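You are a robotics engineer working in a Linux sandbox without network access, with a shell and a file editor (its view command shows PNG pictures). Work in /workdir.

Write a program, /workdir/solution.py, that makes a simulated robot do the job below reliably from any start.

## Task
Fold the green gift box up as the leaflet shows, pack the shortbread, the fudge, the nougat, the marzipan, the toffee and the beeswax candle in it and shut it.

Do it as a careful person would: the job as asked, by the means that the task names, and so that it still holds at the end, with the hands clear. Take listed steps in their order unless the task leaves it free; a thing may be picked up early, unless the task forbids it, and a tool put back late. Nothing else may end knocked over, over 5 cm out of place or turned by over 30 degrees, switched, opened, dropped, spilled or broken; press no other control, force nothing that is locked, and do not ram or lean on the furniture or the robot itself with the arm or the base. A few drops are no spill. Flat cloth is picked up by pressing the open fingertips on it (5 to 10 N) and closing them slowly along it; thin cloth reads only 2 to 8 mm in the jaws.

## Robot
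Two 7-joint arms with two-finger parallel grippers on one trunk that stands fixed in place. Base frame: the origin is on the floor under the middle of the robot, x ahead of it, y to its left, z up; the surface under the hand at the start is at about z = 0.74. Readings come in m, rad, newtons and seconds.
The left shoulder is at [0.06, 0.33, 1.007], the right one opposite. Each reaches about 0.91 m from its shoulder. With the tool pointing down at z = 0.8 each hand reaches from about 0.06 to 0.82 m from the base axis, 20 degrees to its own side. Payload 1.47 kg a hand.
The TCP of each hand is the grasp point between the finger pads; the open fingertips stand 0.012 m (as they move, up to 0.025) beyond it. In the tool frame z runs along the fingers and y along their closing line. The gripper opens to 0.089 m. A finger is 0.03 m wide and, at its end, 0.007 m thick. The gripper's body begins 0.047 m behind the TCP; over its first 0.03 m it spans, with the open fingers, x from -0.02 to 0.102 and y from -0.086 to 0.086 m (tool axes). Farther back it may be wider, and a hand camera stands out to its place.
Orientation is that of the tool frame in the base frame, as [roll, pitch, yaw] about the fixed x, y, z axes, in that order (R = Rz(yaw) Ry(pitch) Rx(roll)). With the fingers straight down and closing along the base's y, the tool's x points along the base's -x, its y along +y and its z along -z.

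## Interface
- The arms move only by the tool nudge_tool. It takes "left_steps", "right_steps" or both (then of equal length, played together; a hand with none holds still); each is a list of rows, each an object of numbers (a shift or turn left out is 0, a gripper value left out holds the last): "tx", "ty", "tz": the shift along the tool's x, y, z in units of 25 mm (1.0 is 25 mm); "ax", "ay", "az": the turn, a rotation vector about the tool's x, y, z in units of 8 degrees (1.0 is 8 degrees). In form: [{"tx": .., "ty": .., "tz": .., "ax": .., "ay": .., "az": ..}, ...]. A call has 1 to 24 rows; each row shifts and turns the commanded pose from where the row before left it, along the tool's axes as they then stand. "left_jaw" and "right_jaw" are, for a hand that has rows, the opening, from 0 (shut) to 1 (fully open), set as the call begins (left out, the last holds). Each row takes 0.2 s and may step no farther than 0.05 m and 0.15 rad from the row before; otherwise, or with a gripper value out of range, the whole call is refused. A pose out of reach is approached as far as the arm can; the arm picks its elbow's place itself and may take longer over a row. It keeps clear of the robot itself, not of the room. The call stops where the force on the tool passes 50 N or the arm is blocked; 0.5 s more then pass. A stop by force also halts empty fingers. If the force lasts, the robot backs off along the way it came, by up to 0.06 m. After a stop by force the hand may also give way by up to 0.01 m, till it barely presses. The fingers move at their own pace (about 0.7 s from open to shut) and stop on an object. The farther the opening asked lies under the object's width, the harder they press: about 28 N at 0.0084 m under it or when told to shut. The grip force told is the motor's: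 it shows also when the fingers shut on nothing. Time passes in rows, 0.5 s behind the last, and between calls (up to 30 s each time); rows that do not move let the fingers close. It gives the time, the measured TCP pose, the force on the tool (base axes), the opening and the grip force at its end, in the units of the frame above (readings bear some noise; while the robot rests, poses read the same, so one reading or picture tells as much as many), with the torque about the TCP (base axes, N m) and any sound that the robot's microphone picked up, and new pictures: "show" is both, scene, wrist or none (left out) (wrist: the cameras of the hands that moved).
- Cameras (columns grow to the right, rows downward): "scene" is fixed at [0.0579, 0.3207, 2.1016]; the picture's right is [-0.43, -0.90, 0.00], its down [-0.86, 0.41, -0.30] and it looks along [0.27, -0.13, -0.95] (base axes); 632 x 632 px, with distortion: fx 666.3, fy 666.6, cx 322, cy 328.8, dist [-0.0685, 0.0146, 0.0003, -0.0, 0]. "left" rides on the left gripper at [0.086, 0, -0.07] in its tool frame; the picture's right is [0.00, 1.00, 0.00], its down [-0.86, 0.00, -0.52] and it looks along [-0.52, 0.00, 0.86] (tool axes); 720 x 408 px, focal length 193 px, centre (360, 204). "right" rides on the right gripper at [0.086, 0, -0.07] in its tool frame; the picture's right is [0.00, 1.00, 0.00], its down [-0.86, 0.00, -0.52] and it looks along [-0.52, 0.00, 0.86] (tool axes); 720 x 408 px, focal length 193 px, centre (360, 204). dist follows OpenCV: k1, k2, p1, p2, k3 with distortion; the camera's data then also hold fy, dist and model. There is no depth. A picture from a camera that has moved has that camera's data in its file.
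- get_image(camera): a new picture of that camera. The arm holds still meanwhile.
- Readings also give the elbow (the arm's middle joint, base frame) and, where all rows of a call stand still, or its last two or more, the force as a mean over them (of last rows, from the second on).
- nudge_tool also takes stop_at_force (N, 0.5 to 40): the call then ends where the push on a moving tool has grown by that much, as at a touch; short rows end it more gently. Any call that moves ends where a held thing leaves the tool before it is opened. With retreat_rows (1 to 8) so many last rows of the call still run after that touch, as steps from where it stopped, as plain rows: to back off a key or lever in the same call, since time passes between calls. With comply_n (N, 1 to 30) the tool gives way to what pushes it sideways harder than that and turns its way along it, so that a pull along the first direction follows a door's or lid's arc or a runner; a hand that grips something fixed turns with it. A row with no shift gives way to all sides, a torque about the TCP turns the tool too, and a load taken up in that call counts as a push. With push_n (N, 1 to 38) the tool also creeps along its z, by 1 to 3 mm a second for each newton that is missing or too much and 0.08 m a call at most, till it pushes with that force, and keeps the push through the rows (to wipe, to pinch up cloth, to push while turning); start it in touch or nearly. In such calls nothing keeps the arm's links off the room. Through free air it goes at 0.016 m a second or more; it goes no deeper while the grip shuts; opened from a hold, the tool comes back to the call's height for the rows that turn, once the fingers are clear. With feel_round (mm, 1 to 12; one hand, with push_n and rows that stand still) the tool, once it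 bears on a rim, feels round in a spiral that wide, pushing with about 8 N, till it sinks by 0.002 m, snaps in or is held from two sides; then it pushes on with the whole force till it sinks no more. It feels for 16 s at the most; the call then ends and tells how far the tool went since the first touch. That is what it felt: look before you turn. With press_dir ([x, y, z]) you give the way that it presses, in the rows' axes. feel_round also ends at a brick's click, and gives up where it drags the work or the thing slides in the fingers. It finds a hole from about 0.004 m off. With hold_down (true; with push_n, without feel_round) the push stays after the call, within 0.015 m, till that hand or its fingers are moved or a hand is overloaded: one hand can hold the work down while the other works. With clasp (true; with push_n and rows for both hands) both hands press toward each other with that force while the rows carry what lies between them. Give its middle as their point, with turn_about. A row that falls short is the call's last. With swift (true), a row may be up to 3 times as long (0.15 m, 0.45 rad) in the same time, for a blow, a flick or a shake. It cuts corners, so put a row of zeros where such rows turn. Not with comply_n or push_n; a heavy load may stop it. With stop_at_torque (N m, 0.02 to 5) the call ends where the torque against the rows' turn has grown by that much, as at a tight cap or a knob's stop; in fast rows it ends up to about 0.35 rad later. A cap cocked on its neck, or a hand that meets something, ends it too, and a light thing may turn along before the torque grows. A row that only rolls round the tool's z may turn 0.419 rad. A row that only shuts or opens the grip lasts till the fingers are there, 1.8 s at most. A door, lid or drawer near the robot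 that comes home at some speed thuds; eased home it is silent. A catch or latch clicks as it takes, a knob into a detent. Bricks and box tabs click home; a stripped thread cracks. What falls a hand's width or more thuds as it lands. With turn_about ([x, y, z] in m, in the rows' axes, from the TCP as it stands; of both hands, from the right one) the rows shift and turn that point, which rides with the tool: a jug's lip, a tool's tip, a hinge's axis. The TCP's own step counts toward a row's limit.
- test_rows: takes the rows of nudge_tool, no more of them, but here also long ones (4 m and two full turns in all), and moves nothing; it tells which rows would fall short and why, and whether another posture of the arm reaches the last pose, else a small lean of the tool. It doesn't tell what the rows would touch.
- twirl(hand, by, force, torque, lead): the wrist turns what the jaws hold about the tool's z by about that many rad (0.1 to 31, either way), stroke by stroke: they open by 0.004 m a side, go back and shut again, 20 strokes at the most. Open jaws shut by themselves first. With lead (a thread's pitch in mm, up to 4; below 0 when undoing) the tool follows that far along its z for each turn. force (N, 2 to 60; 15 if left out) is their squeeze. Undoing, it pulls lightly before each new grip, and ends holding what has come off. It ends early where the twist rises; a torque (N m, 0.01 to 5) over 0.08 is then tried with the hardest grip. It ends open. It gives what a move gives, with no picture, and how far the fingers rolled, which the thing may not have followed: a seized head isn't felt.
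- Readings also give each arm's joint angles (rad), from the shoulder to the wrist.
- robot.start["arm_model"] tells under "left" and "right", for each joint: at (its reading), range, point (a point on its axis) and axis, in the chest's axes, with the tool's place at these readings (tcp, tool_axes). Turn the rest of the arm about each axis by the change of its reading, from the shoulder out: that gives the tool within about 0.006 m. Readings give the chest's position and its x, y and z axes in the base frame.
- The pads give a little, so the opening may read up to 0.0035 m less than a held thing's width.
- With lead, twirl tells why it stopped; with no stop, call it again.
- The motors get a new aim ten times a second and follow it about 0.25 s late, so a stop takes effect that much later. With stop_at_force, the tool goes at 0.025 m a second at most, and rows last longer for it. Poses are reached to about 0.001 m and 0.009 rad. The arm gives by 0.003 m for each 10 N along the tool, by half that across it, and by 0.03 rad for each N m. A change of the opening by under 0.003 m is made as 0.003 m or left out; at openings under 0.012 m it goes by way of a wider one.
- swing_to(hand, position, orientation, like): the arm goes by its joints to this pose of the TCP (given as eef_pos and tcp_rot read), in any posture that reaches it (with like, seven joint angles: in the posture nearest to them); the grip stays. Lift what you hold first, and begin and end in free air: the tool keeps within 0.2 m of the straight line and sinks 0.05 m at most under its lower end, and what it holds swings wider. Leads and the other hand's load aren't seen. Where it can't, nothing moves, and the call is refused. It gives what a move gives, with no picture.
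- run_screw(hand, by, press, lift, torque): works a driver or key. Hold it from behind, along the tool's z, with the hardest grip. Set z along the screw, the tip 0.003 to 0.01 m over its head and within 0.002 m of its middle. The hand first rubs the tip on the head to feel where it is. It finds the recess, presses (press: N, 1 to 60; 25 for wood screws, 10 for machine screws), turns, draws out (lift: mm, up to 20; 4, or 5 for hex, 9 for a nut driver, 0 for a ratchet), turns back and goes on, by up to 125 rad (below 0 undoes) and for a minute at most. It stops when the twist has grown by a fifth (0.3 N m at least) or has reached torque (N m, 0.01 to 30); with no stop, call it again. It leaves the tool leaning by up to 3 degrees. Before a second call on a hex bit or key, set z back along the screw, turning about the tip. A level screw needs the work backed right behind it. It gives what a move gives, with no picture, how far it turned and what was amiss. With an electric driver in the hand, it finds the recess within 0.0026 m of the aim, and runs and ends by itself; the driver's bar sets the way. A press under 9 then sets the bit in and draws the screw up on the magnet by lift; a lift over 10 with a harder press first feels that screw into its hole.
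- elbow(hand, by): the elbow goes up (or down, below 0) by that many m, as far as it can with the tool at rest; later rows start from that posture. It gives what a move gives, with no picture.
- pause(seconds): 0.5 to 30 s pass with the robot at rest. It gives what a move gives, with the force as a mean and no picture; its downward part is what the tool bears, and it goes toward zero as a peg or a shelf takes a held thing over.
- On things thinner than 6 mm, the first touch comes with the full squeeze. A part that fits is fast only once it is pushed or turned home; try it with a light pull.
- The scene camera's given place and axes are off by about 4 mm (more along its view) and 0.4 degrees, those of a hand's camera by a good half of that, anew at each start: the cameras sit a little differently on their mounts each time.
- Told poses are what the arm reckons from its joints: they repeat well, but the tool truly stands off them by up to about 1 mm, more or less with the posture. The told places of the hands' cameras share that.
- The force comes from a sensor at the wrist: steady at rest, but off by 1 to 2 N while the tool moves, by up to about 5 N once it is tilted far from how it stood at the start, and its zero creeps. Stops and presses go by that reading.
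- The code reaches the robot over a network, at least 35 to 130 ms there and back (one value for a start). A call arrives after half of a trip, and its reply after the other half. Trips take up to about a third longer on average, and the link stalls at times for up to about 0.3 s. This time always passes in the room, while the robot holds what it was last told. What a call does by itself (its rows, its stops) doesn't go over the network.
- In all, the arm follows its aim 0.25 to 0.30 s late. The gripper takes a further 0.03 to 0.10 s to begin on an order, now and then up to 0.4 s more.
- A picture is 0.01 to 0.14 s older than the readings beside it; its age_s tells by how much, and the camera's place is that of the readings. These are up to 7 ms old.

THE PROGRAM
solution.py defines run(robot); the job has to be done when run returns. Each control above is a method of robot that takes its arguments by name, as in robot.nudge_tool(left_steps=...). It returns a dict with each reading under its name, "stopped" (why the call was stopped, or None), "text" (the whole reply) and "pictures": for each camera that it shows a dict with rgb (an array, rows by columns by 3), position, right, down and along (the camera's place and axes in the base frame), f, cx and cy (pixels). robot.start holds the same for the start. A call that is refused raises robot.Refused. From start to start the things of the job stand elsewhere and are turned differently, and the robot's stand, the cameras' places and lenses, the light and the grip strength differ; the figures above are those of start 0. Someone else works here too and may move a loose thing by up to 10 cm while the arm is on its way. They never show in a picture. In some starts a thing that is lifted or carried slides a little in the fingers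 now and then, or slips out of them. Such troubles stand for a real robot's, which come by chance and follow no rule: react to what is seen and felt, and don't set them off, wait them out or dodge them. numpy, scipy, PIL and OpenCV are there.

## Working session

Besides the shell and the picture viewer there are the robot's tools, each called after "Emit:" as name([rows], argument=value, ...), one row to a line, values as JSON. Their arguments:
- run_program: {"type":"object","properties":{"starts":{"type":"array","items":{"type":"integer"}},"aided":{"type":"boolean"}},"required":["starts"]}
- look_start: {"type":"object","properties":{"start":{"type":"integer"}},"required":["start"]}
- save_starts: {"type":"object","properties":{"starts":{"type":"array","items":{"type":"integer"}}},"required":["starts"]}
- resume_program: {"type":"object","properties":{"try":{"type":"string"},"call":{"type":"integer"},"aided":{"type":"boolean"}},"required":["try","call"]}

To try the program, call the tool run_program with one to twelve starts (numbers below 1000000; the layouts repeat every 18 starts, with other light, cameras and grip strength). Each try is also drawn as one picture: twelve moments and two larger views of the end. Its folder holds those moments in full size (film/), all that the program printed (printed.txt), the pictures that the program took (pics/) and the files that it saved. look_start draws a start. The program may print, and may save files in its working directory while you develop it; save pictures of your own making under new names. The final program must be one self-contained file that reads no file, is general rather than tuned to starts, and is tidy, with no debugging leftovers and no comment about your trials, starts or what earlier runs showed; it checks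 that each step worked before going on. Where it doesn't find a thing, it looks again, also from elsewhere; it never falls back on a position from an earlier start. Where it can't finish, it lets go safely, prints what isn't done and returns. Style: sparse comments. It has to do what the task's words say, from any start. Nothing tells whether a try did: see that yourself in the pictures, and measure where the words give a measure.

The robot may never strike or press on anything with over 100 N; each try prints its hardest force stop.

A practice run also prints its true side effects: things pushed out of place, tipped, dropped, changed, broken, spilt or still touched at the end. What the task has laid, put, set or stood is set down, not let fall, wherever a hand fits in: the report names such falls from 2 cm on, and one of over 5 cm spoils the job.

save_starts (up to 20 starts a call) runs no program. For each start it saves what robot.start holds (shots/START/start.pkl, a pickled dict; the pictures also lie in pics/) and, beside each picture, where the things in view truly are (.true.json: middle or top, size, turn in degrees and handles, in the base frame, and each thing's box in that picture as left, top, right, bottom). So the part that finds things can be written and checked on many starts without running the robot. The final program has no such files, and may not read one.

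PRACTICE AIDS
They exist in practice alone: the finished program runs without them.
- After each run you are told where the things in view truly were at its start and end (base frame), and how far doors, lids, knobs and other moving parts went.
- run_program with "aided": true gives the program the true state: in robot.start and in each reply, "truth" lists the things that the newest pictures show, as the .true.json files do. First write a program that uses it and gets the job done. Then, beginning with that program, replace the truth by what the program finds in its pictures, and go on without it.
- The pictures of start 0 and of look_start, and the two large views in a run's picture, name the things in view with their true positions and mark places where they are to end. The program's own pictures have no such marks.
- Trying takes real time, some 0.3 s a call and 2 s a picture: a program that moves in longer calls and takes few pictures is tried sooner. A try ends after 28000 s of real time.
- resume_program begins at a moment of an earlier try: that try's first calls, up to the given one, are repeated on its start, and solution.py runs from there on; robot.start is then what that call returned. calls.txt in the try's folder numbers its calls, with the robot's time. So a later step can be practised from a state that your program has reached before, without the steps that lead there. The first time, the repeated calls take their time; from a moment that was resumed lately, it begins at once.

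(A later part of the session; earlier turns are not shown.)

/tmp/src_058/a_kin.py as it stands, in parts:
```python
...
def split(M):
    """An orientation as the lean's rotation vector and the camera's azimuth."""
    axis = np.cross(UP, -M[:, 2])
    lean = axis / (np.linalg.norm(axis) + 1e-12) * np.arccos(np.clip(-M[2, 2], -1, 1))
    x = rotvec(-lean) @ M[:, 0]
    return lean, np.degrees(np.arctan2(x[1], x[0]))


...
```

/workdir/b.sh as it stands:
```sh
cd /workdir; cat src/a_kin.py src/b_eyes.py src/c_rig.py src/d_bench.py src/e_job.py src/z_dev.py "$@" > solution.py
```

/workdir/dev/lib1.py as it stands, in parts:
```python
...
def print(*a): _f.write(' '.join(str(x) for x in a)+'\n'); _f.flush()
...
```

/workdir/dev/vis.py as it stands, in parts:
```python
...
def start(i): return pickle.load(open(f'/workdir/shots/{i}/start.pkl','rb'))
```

```bash
cd /workdir; cat src/z_dev.py; cat dev/mkres.py; cat dev/pic.py; cat /tmp/h.py; cat dev/sum.sh
```

```text
import pickle, time
np.set_printoptions(precision=3, suppress=True, linewidth=200)
_f = open('log.txt', 'w')
_h = open('hist.pkl', 'wb')
TRUTH, CALLS, FRESH = {}, [0], set()
NAMES = {'left side': 'near side', 'right side': 'far side', 'left front ear': 'near front ear', 'right front ear': 'far front ear',
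         'left back ear': 'near back ear', 'right back ear': 'far back ear', 'left lid wing': 'near wing', 'right lid wing': 'far wing', 'lid flap': 'tuck'}
SNAP = True


def note(*a):
    _f.write(' '.join(str(x) for x in a) + '\n'); _f.flush()


def keep(*a):
    pickle.dump(a, _h); _h.flush()


def learn(o):
    for t in o.get('truth', []) or []:
        n = t['name'][15:] if 'now' in t else t['name']
        TRUTH[NAMES.get(n, n)] = t; FRESH.add(NAMES.get(n, n))


def trace(g, control, args):
    o = g.last; CALLS[0] += 1; FRESH.clear()
    for l in o['text'].split('\n'):
        if l.strip() and not l.startswith(('clock', 'left_', 'right_', 'chest', 'stopped in', 'left joints', 'right joints')) and ('stops so far' not in l or o['stopped']): note('   |', l[:220])
    if o['stopped']: note('   stopped:', o['stopped'][:150])
    keep('call', CALLS[0], control, {k: v for k, v in args.items() if 'steps' not in k}, {k: v for k, v in o.items() if k not in ('pictures', 'text', 'truth')})
    gap = segment_gaps(*[g.arm[h].capsules(g.joints(h), g.width(h)) for h in (L, R)]).min()
    if gap < 0.008: note(f'   GAP {gap:.3f}')


def short(n):
    return n if ' ' not in n else ''.join(w[0] for w in n.split()) + ('g' if 'wing' in n else '')


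def angles():
    return ' '.join(f"{short(n)}={t['now']:.0f}" for n, t in sorted(TRUTH.items()) if n in FRESH and 'now' in t and abs(t['now']) > 0.5)


def _pictures(s, hands=(L, R)):
    views = []
    for h in hands:
        o = s.robot.get_image(camera=h); CALLS[0] += 1; learn(o); views += s.eyes.views(o)
        views[-1].number = CALLS[0]
    return views


def cams(views):
    return [(v.hand, getattr(v, 'number', 0), {k: x for k, x in v.picture.items() if k != 'rgb'}) for v in views]


def _rep(s, h, tag='', point=TIP, snap=False):
    if snap and SNAP and TRUTH and not DRY(s):
        views = s.pictures([R if h == R or tag in ('pushed', 'cradle', 'down') else L])
        keep('snap', CALLS[0], tag, cams(views), s.box.state.copy(), dict(TRUTH), set(FRESH), dict(s.eyes.mount), s.eyes.gain)
    note(f"#{CALLS[0]} {tag} t={s.g.last['clock']} {h[0]} p={np.round(s.at(h, point) * 1000, 1)} F={np.round(s.force(h), 1)} ", angles())


def DRY(s):
    return getattr(s.robot, 'dry', False) is True


def true_state(s):
    x = s.box.state.copy(); b = TRUTH['green gift box']
    for n in s.box.names:
        if n in FRESH and (s.box[n] or abs(TRUTH[n]['now']) > 3): x[s.box.slot(n)] = TRUTH[n]['now']
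    x[:3] = *b['centre'][:2], b['yaw']
    if b['tilt'] > 5:
        x[:2] -= HALF_V * (1 - np.cos(D(b['tilt']))) * az(b['yaw'] + 90)[:2]
        x[s.box.slot('base')] = b['tilt']; x[s.box.slot('back wall')] = 0
    return x


def _seen(s, folded, views, state=None):
    if DRY(s): return None
    st = s.box.state if state is None else state
    keep('see', CALLS[0], folded, cams(views), s.box.state.copy(), dict(TRUTH), set(FRESH), dict(s.eyes.mount), s.eyes.gain)
    keep('job', CALLS[0], {n: tuple(t) for n, t in s.things.items()}, s.held, (s.g.fence, s.g.slopes), dict(s.g.cmd), dict(s.g.jaw), dict(s.g.zero), st, dict(s.g.rise))
    text = f"#{CALLS[0]} see {folded} t={s.g.last['clock']} agree={s.eyes.agreement(st, views).sum(1).round()} d={((st - s.box.state)[:3] * (1000, 1000, 1)).round(1)}"
    if not TRUTH:
        note(text, ' '.join(f'{short(n)}={st[s.box.slot(n)]:.0f}' for n in s.box.names if st[s.box.slot(n)]))
        return state
    x = true_state(s); e = st - x
    note(text, 'err', (e[:3] * (1000, 1000, 1)).round(1), ' '.join(f'{short(n)}={x[i]:.0f}' + (f'({e[i]:+.0f})' if abs(e[i]) > 3 else '') + '?' * (n not in FRESH and n != 'base') for n in s.box.names for i in [s.box.slot(n)] if st[i] or x[i]))


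def _spotted(s, name, views, sighting):
    if DRY(s): return
    keep('spot', CALLS[0], name, cams(views), s.box.state.copy(), dict(TRUTH), set(FRESH), dict(s.eyes.mount), s.eyes.gain, tuple(sighting))
    text = f'#{CALLS[0]} spot{len(views)} {name.split()[-1]} {sighting.score:.2f} local {(s.local(sighting.middle) * 1000).round(1)} {sighting.yaw}' + ' SIDE' * (sighting.size != THINGS[name])
    if name in FRESH:
        t = TRUTH[name]; text += f" err {((sighting.middle[:2] - t['centre'][:2]) * 1000).round(1)} {(sighting.yaw - t['yaw'] + 90) % 180 - 90:.0f} tilt {t['tilt']} z {t['foot_top_z']}"
    note(text)


Bench.rep, Bench.seen, Bench.pictures, Bench.spotted = _rep, _seen, _pictures, _spotted
"""mkres.py RUN:CALL ... -> /tmp/res.py"""
import sys,pickle,base64,zlib; sys.path.insert(0,'/workdir/dev')
from lib import *
S={}
for a in sys.argv[1:]:
    run,n=a.split(':'); n=int(n); H=hist(run)
    see=[r for r in H if r[0]=='see' and r[1]<=n][-1]; job=[r for r in H if r[0]=='job' and r[1]<=n][-1]
    if job[1]!=n:
        for r in H:
            if r[0]=='spot' and job[1]<r[1]<=n and r[9][0]>.42: job[2][r[2]]=r[9]
    st=pickle.load(open(f"/workdir/shots/{int(run.split('start')[1]) if os.path.exists('/workdir/shots/'+run.split('start')[1]) else int(run.split('start')[1]) % 18}/start.pkl",'rb'))
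    clock=[float(l.split()[1]) for l in open(f'/workdir/runs/{run}/calls.txt') if l.split()[0]==str(n)][0]
    S[clock]=({k:st[k] for k in ('arm_model','chest axes','chest position')},see[7],see[8],job,n)
open('/tmp/res.py','w').write(f'''

def resumed(robot):
    import base64, zlib
    S = pickle.loads(zlib.decompress(base64.b64decode({base64.b64encode(zlib.compress(pickle.dumps(S)))!r})))
    extra, mount, gain, rec, n = S[min(S, key=lambda c: abs(c - robot.start['clock']))]
    robot.start.update(extra)
    j = Job.__new__(Job)
    j.robot, j.g, j.eyes = robot, Hands(robot), Eyes.__new__(Eyes)
    j.eyes.box, j.eyes.mount, j.eyes.gain = Box(), mount, gain
    j.box, g = j.eyes.box, j.g
    _, _, things, j.held, (g.fence, g.slopes), g.cmd, g.jaw, g.zero, j.box.state = rec[:9]
    j.chosen, j.spoilt, j.fallen = None, [], None
    if len(rec) > 9: g.rise = rec[9]
    if rec[1] != n: j.held, g.cmd, g.jaw = None, {{h: g.pose(h) for h in (L, R)}}, {{h: g.width(h) for h in (L, R)}}
    j.things = {{k: Thing(*t) for k, t in things.items()}}
    j.last_seen, j.doing, j.creases = j.box.state.copy(), '', ['near side']
    j.moored = {{k: j.box.state[:3].copy() for k in MOORINGS}}
    CALLS[0] = n; j.box.locked = j.box['front wall'] > 80
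    learn(robot.start)
    note('resumed', n, robot.start['clock'])
    return j
''')
import sys,glob,os
run=sys.argv[1]
calls=[int(l.split()[0]) for l in open(f'/workdir/runs/{run}/calls.txt') if 'get_image' in l]
pics=[p for p in sorted(glob.glob(f'/workdir/runs/{run}/pics/*.png'),key=lambda p:int(os.path.basename(p).split('_')[0])) if not os.path.basename(p).startswith('000')]
m=dict(zip(calls[-len(pics):],pics))
print(' '.join(m[int(a)] for a in sys.argv[2:]))
import sys,pickle,numpy as np
from scipy.spatial.transform import Rotation as Rot
np.set_printoptions(precision=4,suppress=True,linewidth=200)
def hist(d):
    f=open(f'runs/{d}/hist.pkl','rb'); out=[]
    while 1:
        try: out.append(pickle.load(f))
        except EOFError: return out
d,a,b,h=sys.argv[1],int(sys.argv[2]),int(sys.argv[3]),sys.argv[4]
for r in hist(d):
    if r[0]=='call' and a<=r[1]<=b:
        o=r[4]; M=Rot.from_euler('xyz',o[h+'_tcp_rot']).as_matrix()
        print(r[1],r[2],{k:(np.round(v,2) if not isinstance(v,str) else v) for k,v in r[3].items()},o['clock'],o[h+'_eef_pos'],'y_z',round(M[2,1],3),'x_z',round(M[2,0],3),'w',o[h+'_gripper_width'],o[h+'_finger_force'],o[h+'_ft_force'],(o['stopped'] or '')[:40])
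for d in runs/$1_start*; do echo "== $d $(grep -c RETRY $d/log.txt) retries"; awk '/^STEP/{s=$0} /RETRY|FAILED|stopped:|GAP/{print "  " substr(s,6,40) " :: " substr($0,1,110)}' $d/log.txt | uniq -c; done
```

```bash
cd /workdir; python - <<'E'
import glob
for d in sorted(glob.glob('runs/059_*')):
    s=''.join({'nudge_tool':'n','get_image':'.','pause':'P','swing_to':'S'}[l.split()[3]] for l in open(d+'/calls.txt') if l.strip())
    import re
    s=re.sub(r'n+',lambda m:str(len(m.group())),s)
    print(d[-3:],s.replace('..',' '))
E
```

```text
200 1SS 3 4 1 4 6 2 9P1 4 3 9P1 1 4 3 2 3 1 3 S1 3 3 3 15P1 1 3P1 1 15 S16 2 5 2 3 S2 3 3P1 3 2 9P1 3 3 9P1 3 2 8P1 2S1 3 2.2.1.1.4 4.1.1.SS2.1.4 4.2.1.S1.1.4 4.1.1.1.1.4 4.2.1.1.1.4 4.2.1.S2.1.4 4.1.2 3 11P 2
201 1SS 2 2 1 4 6 2 9P1 2 5 3 2 14P1 1 4 4 2 3 1 3 1 3 3 2 8P1 1 4P1 1 19 17 2 5 S2 3 S2 3 3P1 3 2 9P1 3 3 9P1 3 3 8P1 3 3 2.S1.2.1.1.S1.1.3.S1.1.1.4 4.2.1.2.1.4 4.2.1.2.1.4 4.1.1.1.1.4 4.1.1.2.1.4 4.2.1.2.1.4 4.1.2 3 11P 2
202 1SS 3 3 S1 4 6 2 14P1 2 5 2 3 21P1 2 4 3 2 3 2 3 3 3 4 2 15P1 1 4P1 1 17 S20 2 5 2 3 S2 3 3P1 3 2 9P1 3 2 9P1 3 3 8P1 1S2 3 3.S1.2.1.3S1 4.2.1.2.1.4 4.2.1.S2.1.4 5.2.1.2.1.4 4.1.1.2.1.2.1.S2.1.4 4.1.1.1.1.4 4.S2.S2 3 11P 2
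203 1SS 2 2 1 4 5 2 14P1 1 9P1 2 5 2 2 14P1 1 4 2 3 3 2 3 3 2 3 3 2 8P1 1 4P1 1 15 23 3 5 2S1 3 2 3 3P1 4 2 9P1 4 3 9P1 3 5 2 2 3 2 2 2 12P1 3 3 1.1.1.1.4 4.1.2.2.1.4 4.1.2.2.1.4 4.2.S1.2.1.4 1 4.S1.1.1.1.4 4.1.1.1.1.4 4.1.2 3 11P 2
204 1SS 2 2 1 4 6 2 9P1 2 5 3 2 9P1 1 4 3 3 3 1 3 3 2 2 3 3 2 8P1 1 4P1 1 19 17 2 5 S3 3 S2 3 3P1 3 2 9P1 3 2 9P1 3 2 8P1 3 3 3.2.2.1.4 4.1.1.2.1.4 4.2.2.2.1.4 4.S2.1.2.1.4 5.2.2.1.1.4 4.1.1.2.1.2.S1.2.1.4 4.1.2 2 11P 2
205 1SS 2 2 1 4 6 2 9P1 2 5 3 3 20P1 1 14P1 2 4 4 2 3 1 3 2 3 3 3 8P1 2 4P1 1 17 S16 2 5 S2 3 2 3 3P1 3 2 9P1 4 3 9P1 3 2 5 2 2 3 4 2 2 3 8P1 3 2 2 2 2 2 2 3 1 5 2.1.2.1.4 4.1.2.2.1.4 4.2.S1.2.1.3S1 4.2.1.2.1.4 4.1.3.1.1.4 4.2.1.1.1.5S2.1.S1.1.4 4.1.2 2 2 2 3 11P 2
206 1SS 2 2 1 4 6 2 9P1 4 5 3 2 9P1 1 4 1 3 3 2 3 1 3 2 9P1 1 4P1 1 17 25 2 5 S2 3 2 3 3P1 3 2 9P1 3 3 9P1 3 3 8P1 3 3 S1.S1.2.1.4 4.2.1.1.1.4 4.1.2.2.1.4 4.3.1.1.1.4 4.1.1.2.1.3S1 1 4.1.1.1.1.4 4.1.2 3 11P 2
207 1SS 2 2 1 4 5 2 9P1 3 5 2 2 14P1 1 4 2 3 3 2 3 3 2 3 3 2 8P1 1 4P1 1 17 19 3 5 S2 3 2 3 3P1 3 2 9P1 3 3 11P1 4 2 8P1 3 3 1.S1.2.1.4 4.1.1.2.1.4 4.1.1.1.1.4 4.1.1.2.1.4 4.1.1.1.1.4 4.2.3.1.1.4 4.2.2 2 11P 2
208 1SS 2 2 1 4 6 2 14P1 2 5 3 3 14P1 1 4 3 2 3 2 3 S2 3 3 2 8P1 2 4P1 1 17 16 2 5 S2 3 2 3 3P1 3 2 9P1 3 3 9P1 3 3 8P1 3 3 S1.1.1.1.4 4.2.S1.2.1.4 1 4.1.2.2.1.4 4.2.1.2.1.4 4.1.1.2.1.4 4.2.1.1.1.4 4.1.2 3 13P 3
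209 1SS 3 3 S1 4 5 2 9P1 2 5 2 2 9P1 1 4 1 3 4 2 3 3 2 3 3 2 8P1 1 4P1 1 23 18 2 5 1S1 3 2 3 3P1 4 2 9P1 3 3 9P1 4 2 8P1 3 3 1.S1.1.1.7.2.1.1.4 4.2.1.1.1.4 4.1.2.2.1.4 4.2.1.2.1.4 4.1.1.2.1.4 4.S1.1.2.1.5 4.2.2 2 11P 2
210 1SS 2 2 1 4 6 3 9P1 2 5 3 2 9P1 1 4 2 3 3 2 3 1 3 1 9P1 1 4P1 1 19 19 2 5 S2 3 2 3 3P1 3 2 9P1 6 3 9P1 4 2 8P1 3 3 1.S1.1.1.4 4.1.1.2.1.4 4.1.S1.2.1.4 4.S1.1.2.1.4 5.2.2.2.1.4 4.1.1.1.1.4 4.1.2 3 11P 2
211 1SS 2 2 1 4 6 2 16P1 1 10P1 1S1 5 2 2 14P1 1 4 3 2 3 1 3 4 2 3 3 2 8P1 1 4P1 3 2 2 15 17 2 5 S2S1 3 2 3 3P1 3 2 9P1 4 2 9P1 3 3 8P1 3 3 2.1.2.1.5 4.1.S1.2.1.4 4.1.1.1.1.4 4.1.1.2.1.4 4.2.2.2.1.4 4.1.S1.2.1.4 4.3.2 2 11P 2
```

View /workdir/runs/059_start201/film.png

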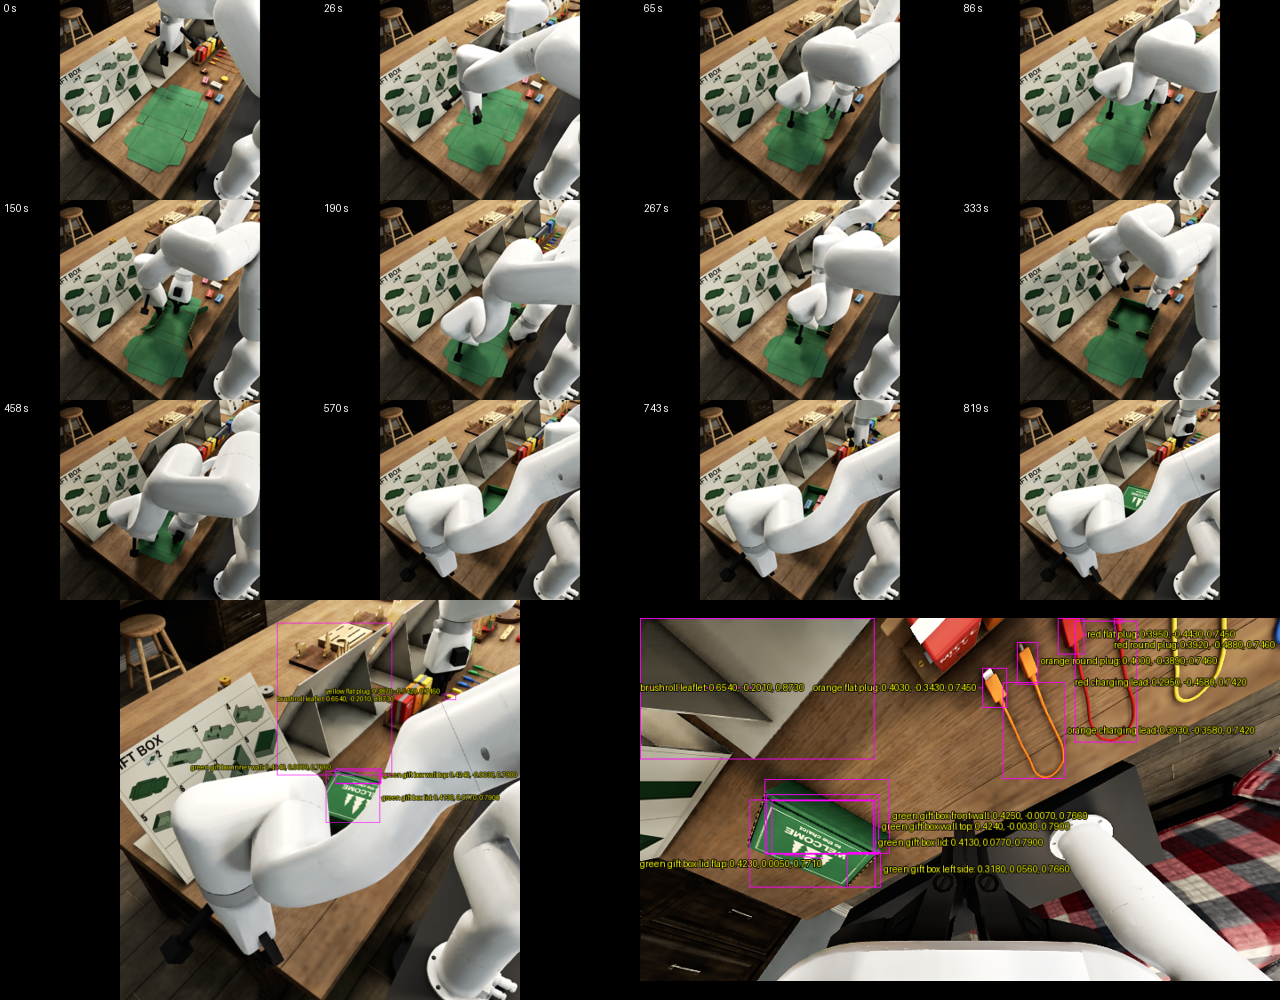

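```bash
cd /workdir; cp solution.py /tmp/solution_059.py; sh b.sh; wc -l solution.py
```

```text
1764 solution.py
```

Emit:
run_program(starts=[201,202,205,211])

```text
start 201: the program ran to its end; ended at 789 s after 465 calls; force stops 0; side effects: none; picture: runs/060_start201/film.png
truly, at the start (base frame, m): green gift box middle [0.421, 0.12, 0.741], turned 6.0 degrees; shortbread middle [0.309, -0.157, 0.75], turned 174.0 degrees; green gift box inside top [0.421, 0.122, 0.743], turned 6.0 degrees; fudge middle [0.313, -0.075, 0.75], turned -84.0 degrees; nougat middle [0.259, -0.07, 0.75], turned -96.0 degrees; marzipan middle [0.376, -0.163, 0.749], turned 100.0 degrees; toffee middle [0.414, -0.238, 0.749], turned -97.0 degrees; beeswax candle middle [0.287, -0.229, 0.75], turned 101.0 degrees; orange flat plug middle [0.403, -0.343, 0.745], turned -95.0 degrees; orange round plug middle [0.4, -0.389, 0.746], turned -95.0 degrees; green gift box right side middle [0.541, 0.132, 0.741], turned to 0.0 degrees (shut 90.0, open 0.0); green gift box front wall middle [0.431, 0.02, 0.741], turned to -0.0 degrees (shut 90.0, open 0.0); green gift box back wall middle [0.411, 0.221, 0.741], turned to -0.0 degrees (shut 90.0, open 0.0); brushroll leaflet middle [0.652, -0.2, 0.873], turned 85.0 degrees; green gift box wall top middle [0.434, -0.007, 0.741], turned to -0.0 degrees (shut 90.0, open 0.0); orange charging lead middle [0.303, -0.358, 0.742]
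truly, at the end (base frame, m): orange flat plug middle [0.403, -0.343, 0.745], turned -95.0 degrees; orange charging lead middle [0.303, -0.358, 0.742]; orange round plug middle [0.4, -0.389, 0.746], turned -95.0 degrees; red flat plug middle [0.395, -0.443, 0.745], turned -95.0 degrees; green gift box wall top middle [0.426, -0.004, 0.79], turned to 87.6 degrees (shut 90.0, open 0.0); red charging lead middle [0.295, -0.458, 0.742]; green gift box front wall middle [0.427, -0.008, 0.766], turned to 89.4 degrees (shut 90.0, open 0.0); red round plug middle [0.392, -0.488, 0.746], turned -95.0 degrees; green gift box inner wall middle [0.426, 0.0, 0.766], turned to 91.5 degrees (shut 90.0, open 0.0); green gift box lid flap middle [0.425, 0.004, 0.771], turned to 87.4 degrees (shut 90.0, open 0.0); brushroll leaflet middle [0.654, -0.201, 0.873], turned 85.0 degrees; green gift box right front ear middle [0.493, 0.005, 0.766], turned to 89.6 degrees (shut 90.0, open 0.0); yellow flat plug middle [0.387, -0.542, 0.745], turned -95.0 degrees; green gift box left side middle [0.32, 0.056, 0.766], turned to 89.2 degrees (shut 90.0, open 0.0); green gift box lid middle [0.415, 0.076, 0.79], turned to 92.1 degrees (shut 90.0, open 0.0); green gift box right lid wing middle [0.506, 0.085, 0.772], turned to 93.2 degrees (shut 90.0, open 0.0)
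truly, parts that move: green gift box right side turns from 90 (shut) to 0 (open) degrees: 0 at the start, 0 to 158.9 on the way, 89.2 at the end; green gift box front wall turns from 90 (shut) to 0 (open) degrees: -0 at the start, -0 to 90.6 on the way, 89.4 at the end; green gift box back wall turns from 90 (shut) to 0 (open) degrees: -0 at the start, -0.2 to 90.5 on the way, 87.3 at the end; green gift box wall top turns from 90 (shut) to 0 (open) degrees: -0 at the start, -0 to 88.5 on the way, 87.6 at the end; green gift box right front ear turns from 90 (shut) to 0 (open) degrees: -0 at the start, -71.9 to 155.3 on the way, 89.6 at the end; green gift box right lid wing turns from 90 (shut) to 0 (open) degrees: 0 at the start, 0 to 167.3 on the way, 93.2 at the end; green gift box lid turns from 90 (shut) to 0 (open) degrees: 0 at the start, 0 to 92.1 on the way, 92.1 at the end; green gift box lid flap turns from 90 (shut) to 0 (open) degrees: 0 at the start, 0 to 102.9 on the way, 87.4 at the end

start 202: the program ran to its end; ended at 763 s after 465 calls; force stops 0; side effects: none; picture: runs/060_start202/film.png
truly, at the start (base frame, m): green gift box middle [0.393, 0.248, 0.741], turned -6.0 degrees; shortbread middle [0.273, -0.192, 0.75], turned 72.0 degrees; green gift box inside top [0.394, 0.249, 0.743], turned -6.0 degrees; fudge middle [0.299, -0.007, 0.75], turned -24.0 degrees; nougat middle [0.394, -0.115, 0.75], turned 68.0 degrees; marzipan middle [0.299, -0.088, 0.749], turned -65.0 degrees; toffee middle [0.389, -0.196, 0.749], turned -166.0 degrees; beeswax candle middle [0.446, -0.025, 0.75], turned 1.0 degrees; gift box leaflet middle [0.67, 0.339, 0.873], turned -92.0 degrees; green gift box right side middle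 [0.514, 0.236, 0.741], turned to 0.0 degrees (shut 90.0, open 0.0); green gift box right front ear middle [0.504, 0.134, 0.741], turned to -0.0 degrees (shut 90.0, open 0.0); green gift box right back ear middle [0.523, 0.336, 0.741], turned to 0.0 degrees (shut 90.0, open 0.0); brushroll leaflet middle [0.645, -0.111, 0.873], turned 87.0 degrees; green gift box front wall middle [0.384, 0.147, 0.741], turned to -0.0 degrees (shut 90.0, open 0.0); green gift box back wall middle [0.403, 0.348, 0.741], turned to -0.0 degrees (shut 90.0, open 0.0); green gift box wall top middle [0.381, 0.12, 0.741], turned to -0.0 degrees (shut 90.0, open 0.0)
truly, at the end (base frame, m): orange flat plug middle [0.401, -0.261, 0.745], turned -93.0 degrees; orange round plug middle [0.399, -0.307, 0.746], turned -93.0 degrees; orange charging lead middle [0.301, -0.278, 0.742]; red flat plug middle [0.396, -0.36, 0.745], turned -93.0 degrees; red charging lead middle [0.296, -0.378, 0.742]; red round plug middle [0.394, -0.406, 0.746], turned -93.0 degrees; yellow flat plug middle [0.391, -0.46, 0.745], turned -93.0 degrees; green gift box wall top middle [0.401, 0.037, 0.79], turned to 87.6 degrees (shut 90.0, open 0.0); green gift box front wall middle [0.401, 0.033, 0.766], turned to 89.4 degrees (shut 90.0, open 0.0); green gift box inner wall middle [0.401, 0.04, 0.766], turned to 91.6 degrees (shut 90.0, open 0.0); green gift box lid flap middle [0.401, 0.045, 0.771], turned to 87.3 degrees (shut 90.0, open 0.0); brushroll leaflet middle [0.645, -0.111, 0.873], turned 87.0 degrees; green gift box right front ear middle [0.469, 0.04, 0.766], turned to 89.6 degrees (shut 90.0, open 0.0); gift box leaflet middle [0.67, 0.339, 0.873], turned -92.0 degrees; green gift box back wall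 middle [0.393, 0.188, 0.766], turned to 87.3 degrees (shut 90.0, open 0.0); green gift box right back ear middle [0.463, 0.187, 0.766], turned to 89.4 degrees (shut 90.0, open 0.0)
truly, parts that move: green gift box right side turns from 90 (shut) to 0 (open) degrees: 0 at the start, 0 to 157.9 on the way, 89.2 at the end; green gift box right front ear turns from 90 (shut) to 0 (open) degrees: -0 at the start, -68.8 to 157.8 on the way, 89.6 at the end; green gift box right back ear turns from 90 (shut) to 0 (open) degrees: 0 at the start, -68.7 to 172 on the way, 89.4 at the end; green gift box front wall turns from 90 (shut) to 0 (open) degrees: -0 at the start, -0 to 90.7 on the way, 89.4 at the end; green gift box back wall turns from 90 (shut) to 0 (open) degrees: -0 at the start, -0.1 to 90.5 on the way, 87.3 at the end; green gift box wall top turns from 90 (shut) to 0 (open) degrees: -0 at the start, -0 to 88.4 on the way, 87.6 at the end; green gift box right lid wing turns from 90 (shut) to 0 (open) degrees: 0 at the start, 0 to 167.7 on the way, 93 at the end; green gift box lid turns from 90 (shut) to 0 (open) degrees: 0 at the start, -0.1 to 92.2 on the way, 92.2 at the end

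start 205: the program ran to its end; ended at 855 s after 525 calls; force stops 0; side effects: none; picture: runs/060_start205/film.png
truly, at the start (base frame, m): green gift box middle [0.354, 0.166, 0.741], turned -2.0 degrees; shortbread middle [0.314, -0.097, 0.75], turned -147.0 degrees; green gift box inside top [0.354, 0.167, 0.743], turned -2.0 degrees; fudge middle [0.464, -0.114, 0.75], turned -67.0 degrees; nougat middle [0.28, -0.19, 0.75], turned -99.0 degrees; marzipan middle [0.386, -0.088, 0.749], turned 73.0 degrees; toffee middle [0.544, -0.119, 0.749], turned 79.0 degrees; beeswax candle middle [0.385, -0.18, 0.75], turned -57.0 degrees; green gift box right side middle [0.474, 0.162, 0.741], turned to 0.0 degrees (shut 90.0, open 0.0); green gift box right front ear middle [0.471, 0.06, 0.741], turned to -0.0 degrees (shut 90.0, open 0.0); green gift box front wall middle [0.351, 0.065, 0.741], turned to -0.0 degrees (shut 90.0, open 0.0); green gift box wall top middle [0.35, 0.038, 0.741], turned to -0.0 degrees (shut 90.0, open 0.0); green gift box right back ear middle [0.477, 0.262, 0.741], turned to 0.0 degrees (shut 90.0, open 0.0); green gift box inner wall middle [0.349, 0.011, 0.741], turned to -0.0 degrees (shut 90.0, open 0.0); green gift box back wall middle [0.356, 0.266, 0.741], turned to -0.0 degrees (shut 90.0, open 0.0); orange flat plug middle [0.457, -0.288, 0.745], turned -86.0 degrees
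truly, at the end (base frame, m): orange charging lead middle [0.359, -0.317, 0.742]; orange flat plug middle [0.457, -0.288, 0.745], turned -86.0 degrees; orange round plug middle [0.46, -0.334, 0.746], turned -86.0 degrees; red charging lead middle [0.366, -0.417, 0.742]; red flat plug middle [0.463, -0.387, 0.745], turned -86.0 degrees; green gift box wall top middle [0.432, -0.022, 0.79], turned to 87.8 degrees (shut 90.0, open 0.0); red round plug middle [0.466, -0.433, 0.746], turned -86.0 degrees; green gift box front wall middle [0.432, -0.025, 0.766], turned to 89.4 degrees (shut 90.0, open 0.0); green gift box inner wall middle [0.431, -0.018, 0.766], turned to 91.4 degrees (shut 90.0, open 0.0); green gift box lid flap middle [0.431, -0.014, 0.771], turned to 87.4 degrees (shut 90.0, open 0.0); green gift box right front ear middle [0.499, -0.012, 0.766], turned to 89.6 degrees (shut 90.0, open 0.0); yellow flat plug middle [0.469, -0.487, 0.745], turned -86.0 degrees; green gift box left side middle [0.325, 0.037, 0.766], turned to 89.1 degrees (shut 90.0, open 0.0); green gift box left lid wing middle [0.331, 0.042, 0.772], turned to 93.7 degrees (shut 90.0, open 0.0); green gift box lid middle [0.42, 0.058, 0.79], turned to 92.1 degrees (shut 90.0, open 0.0); gift box leaflet middle [0.667, 0.339, 0.873], turned -88.0 degrees
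truly, parts that move: green gift box right side turns from 90 (shut) to 0 (open) degrees: 0 at the start, 0 to 158.7 on the way, 89.1 at the end; green gift box right front ear turns from 90 (shut) to 0 (open) degrees: -0 at the start, -71.1 to 155.2 on the way, 89.6 at the end; green gift box front wall turns from 90 (shut) to 0 (open) degrees: -0 at the start, -0 to 93.1 on the way, 89.4 at the end; green gift box wall top turns from 90 (shut) to 0 (open) degrees: -0 at the start, -7.9 to 88.8 on the way, 87.8 at the end; green gift box right back ear turns from 90 (shut) to 0 (open) degrees: 0 at the start, -71 to 172 on the way, 89.4 at the end; green gift box inner wall turns from 90 (shut) to 0 (open) degrees: -0 at the start, -0 to 129 on the way, 91.4 at the end; green gift box back wall turns from 90 (shut) to 0 (open) degrees: -0 at the start, -0.1 to 90.5 on the way, 87.3 at the end; green gift box right lid wing turns from 90 (shut) to 0 (open) degrees: 0 at the start, 0 to 168.1 on the way, 94.5 at the end

start 211: the program ran to its end; ended at 833 s after 493 calls; force stops 2, the hardest at 50 N; side effects: none; picture: runs/060_start211/film.png
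truly, at the start (base frame, m): green gift box middle [0.426, 0.218, 0.741], turned 33.0 degrees; shortbread middle [0.474, -0.091, 0.75], turned -49.0 degrees; green gift box inside top [0.425, 0.219, 0.743], turned 33.0 degrees; fudge middle [0.443, -0.168, 0.75], turned -14.0 degrees; nougat middle [0.389, -0.022, 0.75], turned -4.0 degrees; marzipan middle [0.366, -0.129, 0.749], turned -66.0 degrees; toffee middle [0.516, -0.004, 0.749], turned 85.0 degrees; beeswax candle middle [0.554, -0.142, 0.75], turned 58.0 degrees; orange flat plug middle [0.517, -0.28, 0.745], turned -85.0 degrees; orange charging lead middle [0.42, -0.311, 0.742]; orange round plug middle [0.521, -0.326, 0.746], turned -85.0 degrees; green gift box back wall middle [0.372, 0.302, 0.741], turned to -0.0 degrees (shut 90.0, open 0.0); green gift box left side middle [0.325, 0.152, 0.741], turned to -0.0 degrees (shut 90.0, open 0.0); green gift box front wall middle [0.481, 0.133, 0.741], turned to -0.0 degrees (shut 90.0, open 0.0); green gift box left back ear middle [0.271, 0.237, 0.741], turned to 0.0 degrees (shut 90.0, open 0.0); green gift box right side middle [0.528, 0.283, 0.741], turned to 0.0 degrees (shut 90.0, open 0.0)
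truly, at the end (base frame, m): green gift box middle [0.449, 0.108, 0.741], turned 12.0 degrees; orange charging lead middle [0.42, -0.311, 0.742]; orange flat plug middle [0.517, -0.28, 0.745], turned -85.0 degrees; red charging lead middle [0.428, -0.411, 0.742]; orange round plug middle [0.521, -0.326, 0.746], turned -85.0 degrees; red flat plug middle [0.525, -0.38, 0.745], turned -85.0 degrees; red round plug middle [0.529, -0.425, 0.746], turned -85.0 degrees; green gift box wall top middle [0.464, 0.036, 0.79], turned to 87.3 degrees (shut 90.0, open 0.0); yellow flat plug middle [0.533, -0.479, 0.745], turned -85.0 degrees; green gift box front wall middle [0.464, 0.033, 0.766], turned to 89.4 degrees (shut 90.0, open 0.0); green gift box inner wall middle [0.463, 0.04, 0.766], turned to 91.9 degrees (shut 90.0, open 0.0); green gift box lid flap middle [0.462, 0.044, 0.771], turned to 87.4 degrees (shut 90.0, open 0.0); green gift box left side middle [0.354, 0.088, 0.766], turned to 89.2 degrees (shut 90.0, open 0.0); green gift box left lid wing middle [0.359, 0.094, 0.772], turned to 94.0 degrees (shut 90.0, open 0.0); green gift box right front ear middle [0.53, 0.05, 0.766], turned to 89.6 degrees (shut 90.0, open 0.0); green gift box back wall middle [0.433, 0.184, 0.766], turned to 87.3 degrees (shut 90.0, open 0.0)
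truly, parts that move: green gift box back wall turns from 90 (shut) to 0 (open) degrees: -0 at the start, -0 to 90.6 on the way, 87.3 at the end; green gift box left side turns from 90 (shut) to 0 (open) degrees: -0 at the start, -0 to 158.9 on the way, 89.2 at the end; green gift box front wall turns from 90 (shut) to 0 (open) degrees: -0 at the start, -0 to 91 on the way, 89.4 at the end; green gift box left back ear turns from 90 (shut) to 0 (open) degrees: 0 at the start, -71.8 to 172 on the way, 89.4 at the end; green gift box right side turns from 90 (shut) to 0 (open) degrees: 0 at the start, 0 to 158.1 on the way, 89.2 at the end; green gift box right back ear turns from 90 (shut) to 0 (open) degrees: 0 at the start, -69.2 to 172 on the way, 89.4 at the end; green gift box right lid wing turns from 90 (shut) to 0 (open) degrees: 0 at the start, 0 to 167.7 on the way, 94.2 at the end; green gift box lid turns from 90 (shut) to 0 (open) degrees: -0 at the start, -0 to 92.2 on the way, 92.1 at the end
```

```bash
cd /workdir; sh dev/sum.sh 060; cat > dev/seq.py <<'E'
import glob,sys,re
for d in sys.argv[1:]:
    rows=[l.split() for l in open(f'/workdir/runs/{d}/calls.txt') if l.strip()]
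    t0=0; out=[]; 
    for r in rows:
        k={'nudge_tool':'','get_image':'.','pause':'P','swing_to':'S'}[r[3]]; t=float(r[1])
        if k=='.':
            if not out or not out[-1].startswith('\n'): out.append(f'\n#{r[0]}:')
        else: out.append(f'{k}{t-t0:.1f}')
        t0=t
    open(f'/tmp/seq_{d}.txt','w').write(' '.join(out)+'\n')
E
python dev/seq.py 059_start201 060_start201; paste -d'|' <(cut -c1-110 /tmp/seq_059_start201.txt) <(cut -c1-110 /tmp/seq_060_start201.txt) | head -75
```

```text
== runs/060_start201 0 retries
      1   packing the fudge ('fudge',) ::    stopped: stopped in row 9 (right hand): the force on the tool changed by as much as was asked; the commande
== runs/060_start202 0 retries
      1   shutting the lid () ::    stopped: stopped in row 5 (left hand): the held thing left the tool; the commanded pose is now the measured
== runs/060_start205 1 retries
      1   locking the front wall () :: RETRY None
      1   packing the marzipan ('marzipan',) ::    stopped: stopped in row 9 (right hand): the force on the tool changed by as much as was asked; the commande
      1   packing the toffee ('toffee',) ::    stopped: stopped in row 9 (right hand): the force on the tool changed by as much as was asked; the commande
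== runs/060_start211 1 retries
      1   folding the near side ('near side',) ::    stopped: stopped in row 4 (left hand): the force on the tool passed its limit at 50 N (the readings are fro
      1   folding the near side ('near side',) :: RETRY None
      1   folding the near side ('near side',) ::    stopped: stopped in row 10 (left hand): the force on the tool passed its limit at 50 N (the readings are fr
      1   locking the front wall () ::    stopped: stopped in row 6 (right hand): the held thing left the tool; the commanded pose is now the measure
      1   packing the beeswax candle ('beeswax can ::    stopped: stopped in row 9 (right hand): the force on the tool changed by as much as was asked; the commande
0.8 S5.6 S5.3 |0.8 S5.6 S5.4 
#4: 7.9 2.8 |#4: 8.1 2.7 
#8: 3.3 2.7 |#8: 3.3 2.7 
#12: 4.2 |#12: 4.2 
#15: 1.5 1.4 1.4 2.7 |#15: 1.5 1.4 1.5 2.6 
#21: 1.5 1.4 1.5 2.8 5.4 1.1 |#21: 1.6 1.4 1.4 2.8 5.5 1.0 
#29: 1.4 1.9 |#29: 1.5 1.9 
#33: 1.5 1.6 2.0 1.7 1.2 1.9 2.0 2.5 2.8 P2.7 3.0 |#33: 1.5 1.6 2.0 1.6 1.3 1.8 2.1 2.4 2.8 P2.6 3.1 
#46: 3.1 1.7 |#46: 3.1 1.8 
#50: 1.3 1.7 2.2 1.4 1.1 |#50: 1.3 1.6 2.3 1.4 1.1 
#57: 23.3 1.8 2.3 |#57: 24.7 1.9 2.2 
#62: 1.5 2.1 |#62: 1.7 2.0 
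#66: 1.5 1.6 1.3 1.6 1.8 1.5 1.8 1.8 1.6 1.3 1.8 2.0 2.5 2.8 P2.6 3.2 |#66: 1.5 1.7 1.2 1.7 1.2 1.8 2.1 2.4 2.9 P2.5 3.1 
#84: 3.7 |#79: 3.7 
#87: 1.1 2.3 4.2 2.4 |#82: 1.1 1.4 4.3 2.4 
#93: 7.2 2.0 1.9 2.6 |#88: 3.5 2.0 5.6 4.2 
#99: 1.5 1.7 |#94: 1.5 1.7 
#103: 1.7 3.6 2.6 |#98: 1.5 3.9 2.4 
#108: 5.0 |#103: 8.1 3.2 
#111: 1.5 3.9 2.3 |#107: 1.5 3.7 2.2 
#116: 4.1 |#112: 2.9 4.1 2.6 
#119: 1.5 3.7 2.2 |#117: 1.6 1.6 0.9 
#124: 2.4 1.8 4.7 |#122: 1.5 3.7 2.2 
#129: 1.5 1.8 |#127: 2.2 2.6 5.1 
#133: 2.3 1.7 1.7 1.7 1.2 1.9 2.0 2.4 P1.1 2.5 |#132: 1.5 1.9 
#145: 3.9 |#136: 1.5 1.6 1.8 1.6 1.3 2.0 2.0 2.4 P1.1 2.5 
#148: 1.1 1.2 1.9 3.6 P2.6 2.4 |#148: 1.8 
#156: 2.8 |#151: 2.0 1.3 1.6 3.5 P2.5 2.5 
#159: 1.4 2.9 1.2 3.0 3.1 3.0 3.1 3.0 1.3 1.2 1.8 1.3 1.2 2.0 1.1 1.4 1.8 2.3 1.4 |#159: 2.6 1.1 
#180: 5.9 1.2 1.4 1.1 1.0 1.0 1.1 1.2 1.2 1.3 1.2 1.3 1.2 1.5 1.2 1.4 1.5 |#163: 1.5 2.8 1.2 3.1 3.0 3.1 1.2 1.2 1.8 1.4 1.2 2.3 1.8 1.6 1.5 
#199: 5.9 1.7 |#180: 9.1 1.2 1.4 1.1 1.0 1.0 1.3 1.2 1.2 1.3 1.2 1.3 1.4 1.2 1.6 1.5 
#203: 1.3 1.7 2.2 1.4 1.1 |#198: 5.8 1.6 
#210: S1.6 1.4 4.1 |#202: 1.4 1.7 2.2 1.7 1.1 
#215: 2.2 2.4 1.4 |#209: S1.6 1.5 4.0 
#220: S1.8 3.3 1.8 |#214: 2.2 2.5 1.4 
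#225: 1.6 1.6 0.9 |#219: S1.8 3.3 1.9 
#230: 1.5 1.3 4.7 P2.6 3.3 |#224: 1.5 1.7 0.8 
#237: 3.8 3.0 2.6 |#229: 1.6 1.3 4.6 P2.6 3.2 
#242: 1.6 2.3 |#236: 3.8 3.0 2.7 
#246: 1.5 1.6 1.4 1.6 1.2 1.9 2.0 2.4 2.9 P2.6 2.8 |#241: 1.5 2.3 
#259: 2.6 2.5 2.8 |#245: 1.6 1.6 1.8 1.7 1.2 1.9 2.0 2.5 2.8 P2.6 2.8 
#264: 1.6 1.8 0.9 |#258: 2.6 2.3 2.8 
#269: 1.6 1.6 1.8 1.6 1.3 1.6 2.1 2.4 2.6 P2.6 2.9 |#263: 1.6 1.8 0.9 
#282: 2.2 2.8 4.2 |#268: 1.6 1.6 1.8 1.7 1.2 1.7 2.0 2.4 2.7 P2.6 2.8 
#287: 1.6 2.2 0.8 |#281: 2.3 2.7 4.2 
#292: 1.5 1.7 1.7 1.7 1.2 1.7 2.1 2.4 P1.1 2.5 |#286: 1.6 2.3 0.8 
#304: 1.9 3.0 2.5 |#291: 1.6 1.7 1.7 1.7 1.2 1.6 2.1 2.5 P1.0 2.5 
#309: 3.8 2.4 1.5 |#303: 1.9 3.0 2.5 
#314: 6.2 3.7 |#308: 3.8 2.5 1.4 
#318: S1.6 2.1 |#313: 6.4 3.6 
#321: 7.1 1.8 |#317: S1.7 2.1 
#324: 5.2 |#320: 7.2 1.8 
#326: 2.1 |#323: 2.6 
#328: S3.4 5.3 |#325: 2.3 2.0 1.5 3.2 
#331: 2.5 |#330: 2.4 2.5 1.4 1.6 
#333: 2.1 5.6 2.0 |#336: 5.8 3.9 
#337: S1.9 2.1 |#339: 2.1 
#340: 6.1 |#341: 6.8 1.6 
#342: 2.5 |#344: 2.5 
#344: 2.3 1.6 1.5 3.5 |#346: 2.3 1.4 1.5 2.0 
#349: 3.3 2.5 1.4 1.6 |#351: 3.5 3.0 1.4 1.6 
#355: 5.8 1.4 |#357: 5.8 1.5 
#358: 2.1 |#360: 2.2 
#360: 6.8 1.6 |#362: 6.7 4.1 
#363: 2.5 |#365: 2.5 
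#365: 2.4 1.7 1.4 2.1 |#367: 2.5 1.4 1.4 2.5 
#370: 3.3 2.4 1.5 1.6 |#372: 3.4 2.4 1.5 1.6 
#376: 5.9 1.4 |#378: 3.8 
#379: 2.2 |#380: 2.2 
#381: 6.7 4.0 |#382: 4.1 
#384: 2.5 |#384: 2.6 
#386: 2.3 1.6 1.5 2.4 |#386: 2.3 2.0 1.5 2.0 
#391: 3.5 2.4 1.4 1.7 |#391: 3.1 2.5 1.4 1.6 
#397: 3.7 |#397: 4.2 
#399: 2.1 |#399: 2.2 
```

```bash
cd /workdir; grep -n -B12 -A8 "passed its limit" runs/060_start211/log.txt | cut -c1-260 | head -70; cat > solution.py <<'E'
def run(robot):
    print(robot.start['text'])
E
```

```text
18-arrange right score 1.00 cost 0.00 0 moves 1 -90.0
19-#22 see () t=40.3 agree=[238.  33.] d=[0.3 0.1 0.1] 
20-#24 hold t=43.4 r p=[ -61.2 -110.5    1.6] F=[0.9 0.6 8.2]  
21-rise right 0.0011584339477933333
22-STEP folding the near side ('near side',)
23-arrange right score 1.00 cost 0.00 0.19 moves 2 hold (0.045, 0.02, 0.003) 90.0 [-33.   0.   0.]
24-#29 see () t=49.8 agree=[225.  32.] d=[ 0.4 -0.  -0.2] 
25-#31 hold t=53.2 l p=[44.6 21.   2.6] F=[-0.8  1.3 31.6]  
26-#33 see () t=53.2 agree=[171.  19.] d=[0.2 0.4 0.1] 
27-#35 in t=56.5 r p=[-144.3   -4.     0.7] F=[-2.4  0.4  4.3]  
28-#36 in t=57.7 r p=[-142.7   -4.1    0.4] F=[-12.7  -2.    6.6]  
29-   | stops so far: 1, the hardest at 50 N
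30:   stopped: stopped in row 4 (left hand): the force on the tool passed its limit at 50 N (the readings are from after the stop); the commanded pose is now the mea
31-#39 a42 t=61.8 r p=[-103.2   -5.8   21. ] F=[ 0.2  0.3 -0.1]  
32-#42 in t=67.1 r p=[-143.    -3.6    3.1] F=[-4.2 -1.   7. ]  
33-#43 in t=68.3 r p=[-139.3   -3.3    2.9] F=[-12.1  -1.8  10. ]  
34-#44 a42 t=70.5 r p=[-131.7   -4.3   19.8] F=[-15.5  -1.2   1.3]  
35-#45 a72 t=71.7 r p=[-97.7  -6.9  35.3] F=[-0.1 -0.2  0.2]  
36-#48 over t=78.0 r p=[-79.4  -4.8  23.6] F=[-0.1 -0.2 -0.3]  
37-#49 squash t=80.8 r p=[-49.6  -5.4  13. ] F=[-0.1  0.3 -0.3]  
38-#53 see ('near side', 'near front ear', 'near back ear') t=86.4 agree=[167.  14.] d=[7.4 4.  1.2] ns=7 nfe=3 nbe=-37
39-RETRY None
40-arrange right score 0.94 cost 0.00 0.00 moves 1 hold (0.045, 0.02, 0.003) 90.0 [-33.   0.   0.]
41-#56 see () t=89.4 agree=[161.  46.] d=[ 0.1 -0.   0.1] ns=7 nfe=2 nbe=-38
42-#56 hold t=89.4 l p=[39.6 21.1  2.7] F=[ 3.8  1.9 27.7]  
43-#58 in t=92.7 r p=[-143.8   -5.3    3.8] F=[-3.5 -0.7  3.4]  
44-#59 in t=93.9 r p=[-142.3   -5.3    3.5] F=[-13.   -2.8   6.9]  
45-#60 a42 t=95.6 r p=[-133.3   -5.7   24.9] F=[-14.5  -0.8   3.4]  
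46-#61 a72 t=96.8 r p=[-108.    -5.9   37.6] F=[-4.2  1.   1.4]  
47-#64 over t=103.1 r p=[-80.2  -5.1  26.5] F=[-3.1 -1.3  2.3]  
48-   | stops so far: 2, the hardest at 50 N
49:   stopped: stopped in row 10 (left hand): the force on the tool passed its limit at 50 N (the readings are from after the stop); the commanded pose is now the me
50-#67 squash t=108.6 r p=[-54.5  -3.5  19.9] F=[-10.9  -2.2  13.6]  
51-#71 see ('near side', 'near front ear', 'near back ear') t=114.2 agree=[192.   9.] d=[5.5 4.7 0.6] ns=90 nfe=-36 nbe=-37
52-STEP folding the far side ('far side',)
53-berth [ 0.441  0.225 34.77 ] [ -0.01   -0.015 -24.   ]
54-straighten left [ 0.43 -0.08 -0.38  2.66  1.19  0.47  1.12]
55-arrange right score 1.00 cost 0.00 0 moves 1 -90.0
56-resync [-2.3 -1.1 -1.5] [-0.005  0.004  0.002]
57-#77 see () t=121.4 agree=[198.  43.] d=[-1.2 -0.9 -0.3] ns=91 nfe=-37 nbe=-35
```

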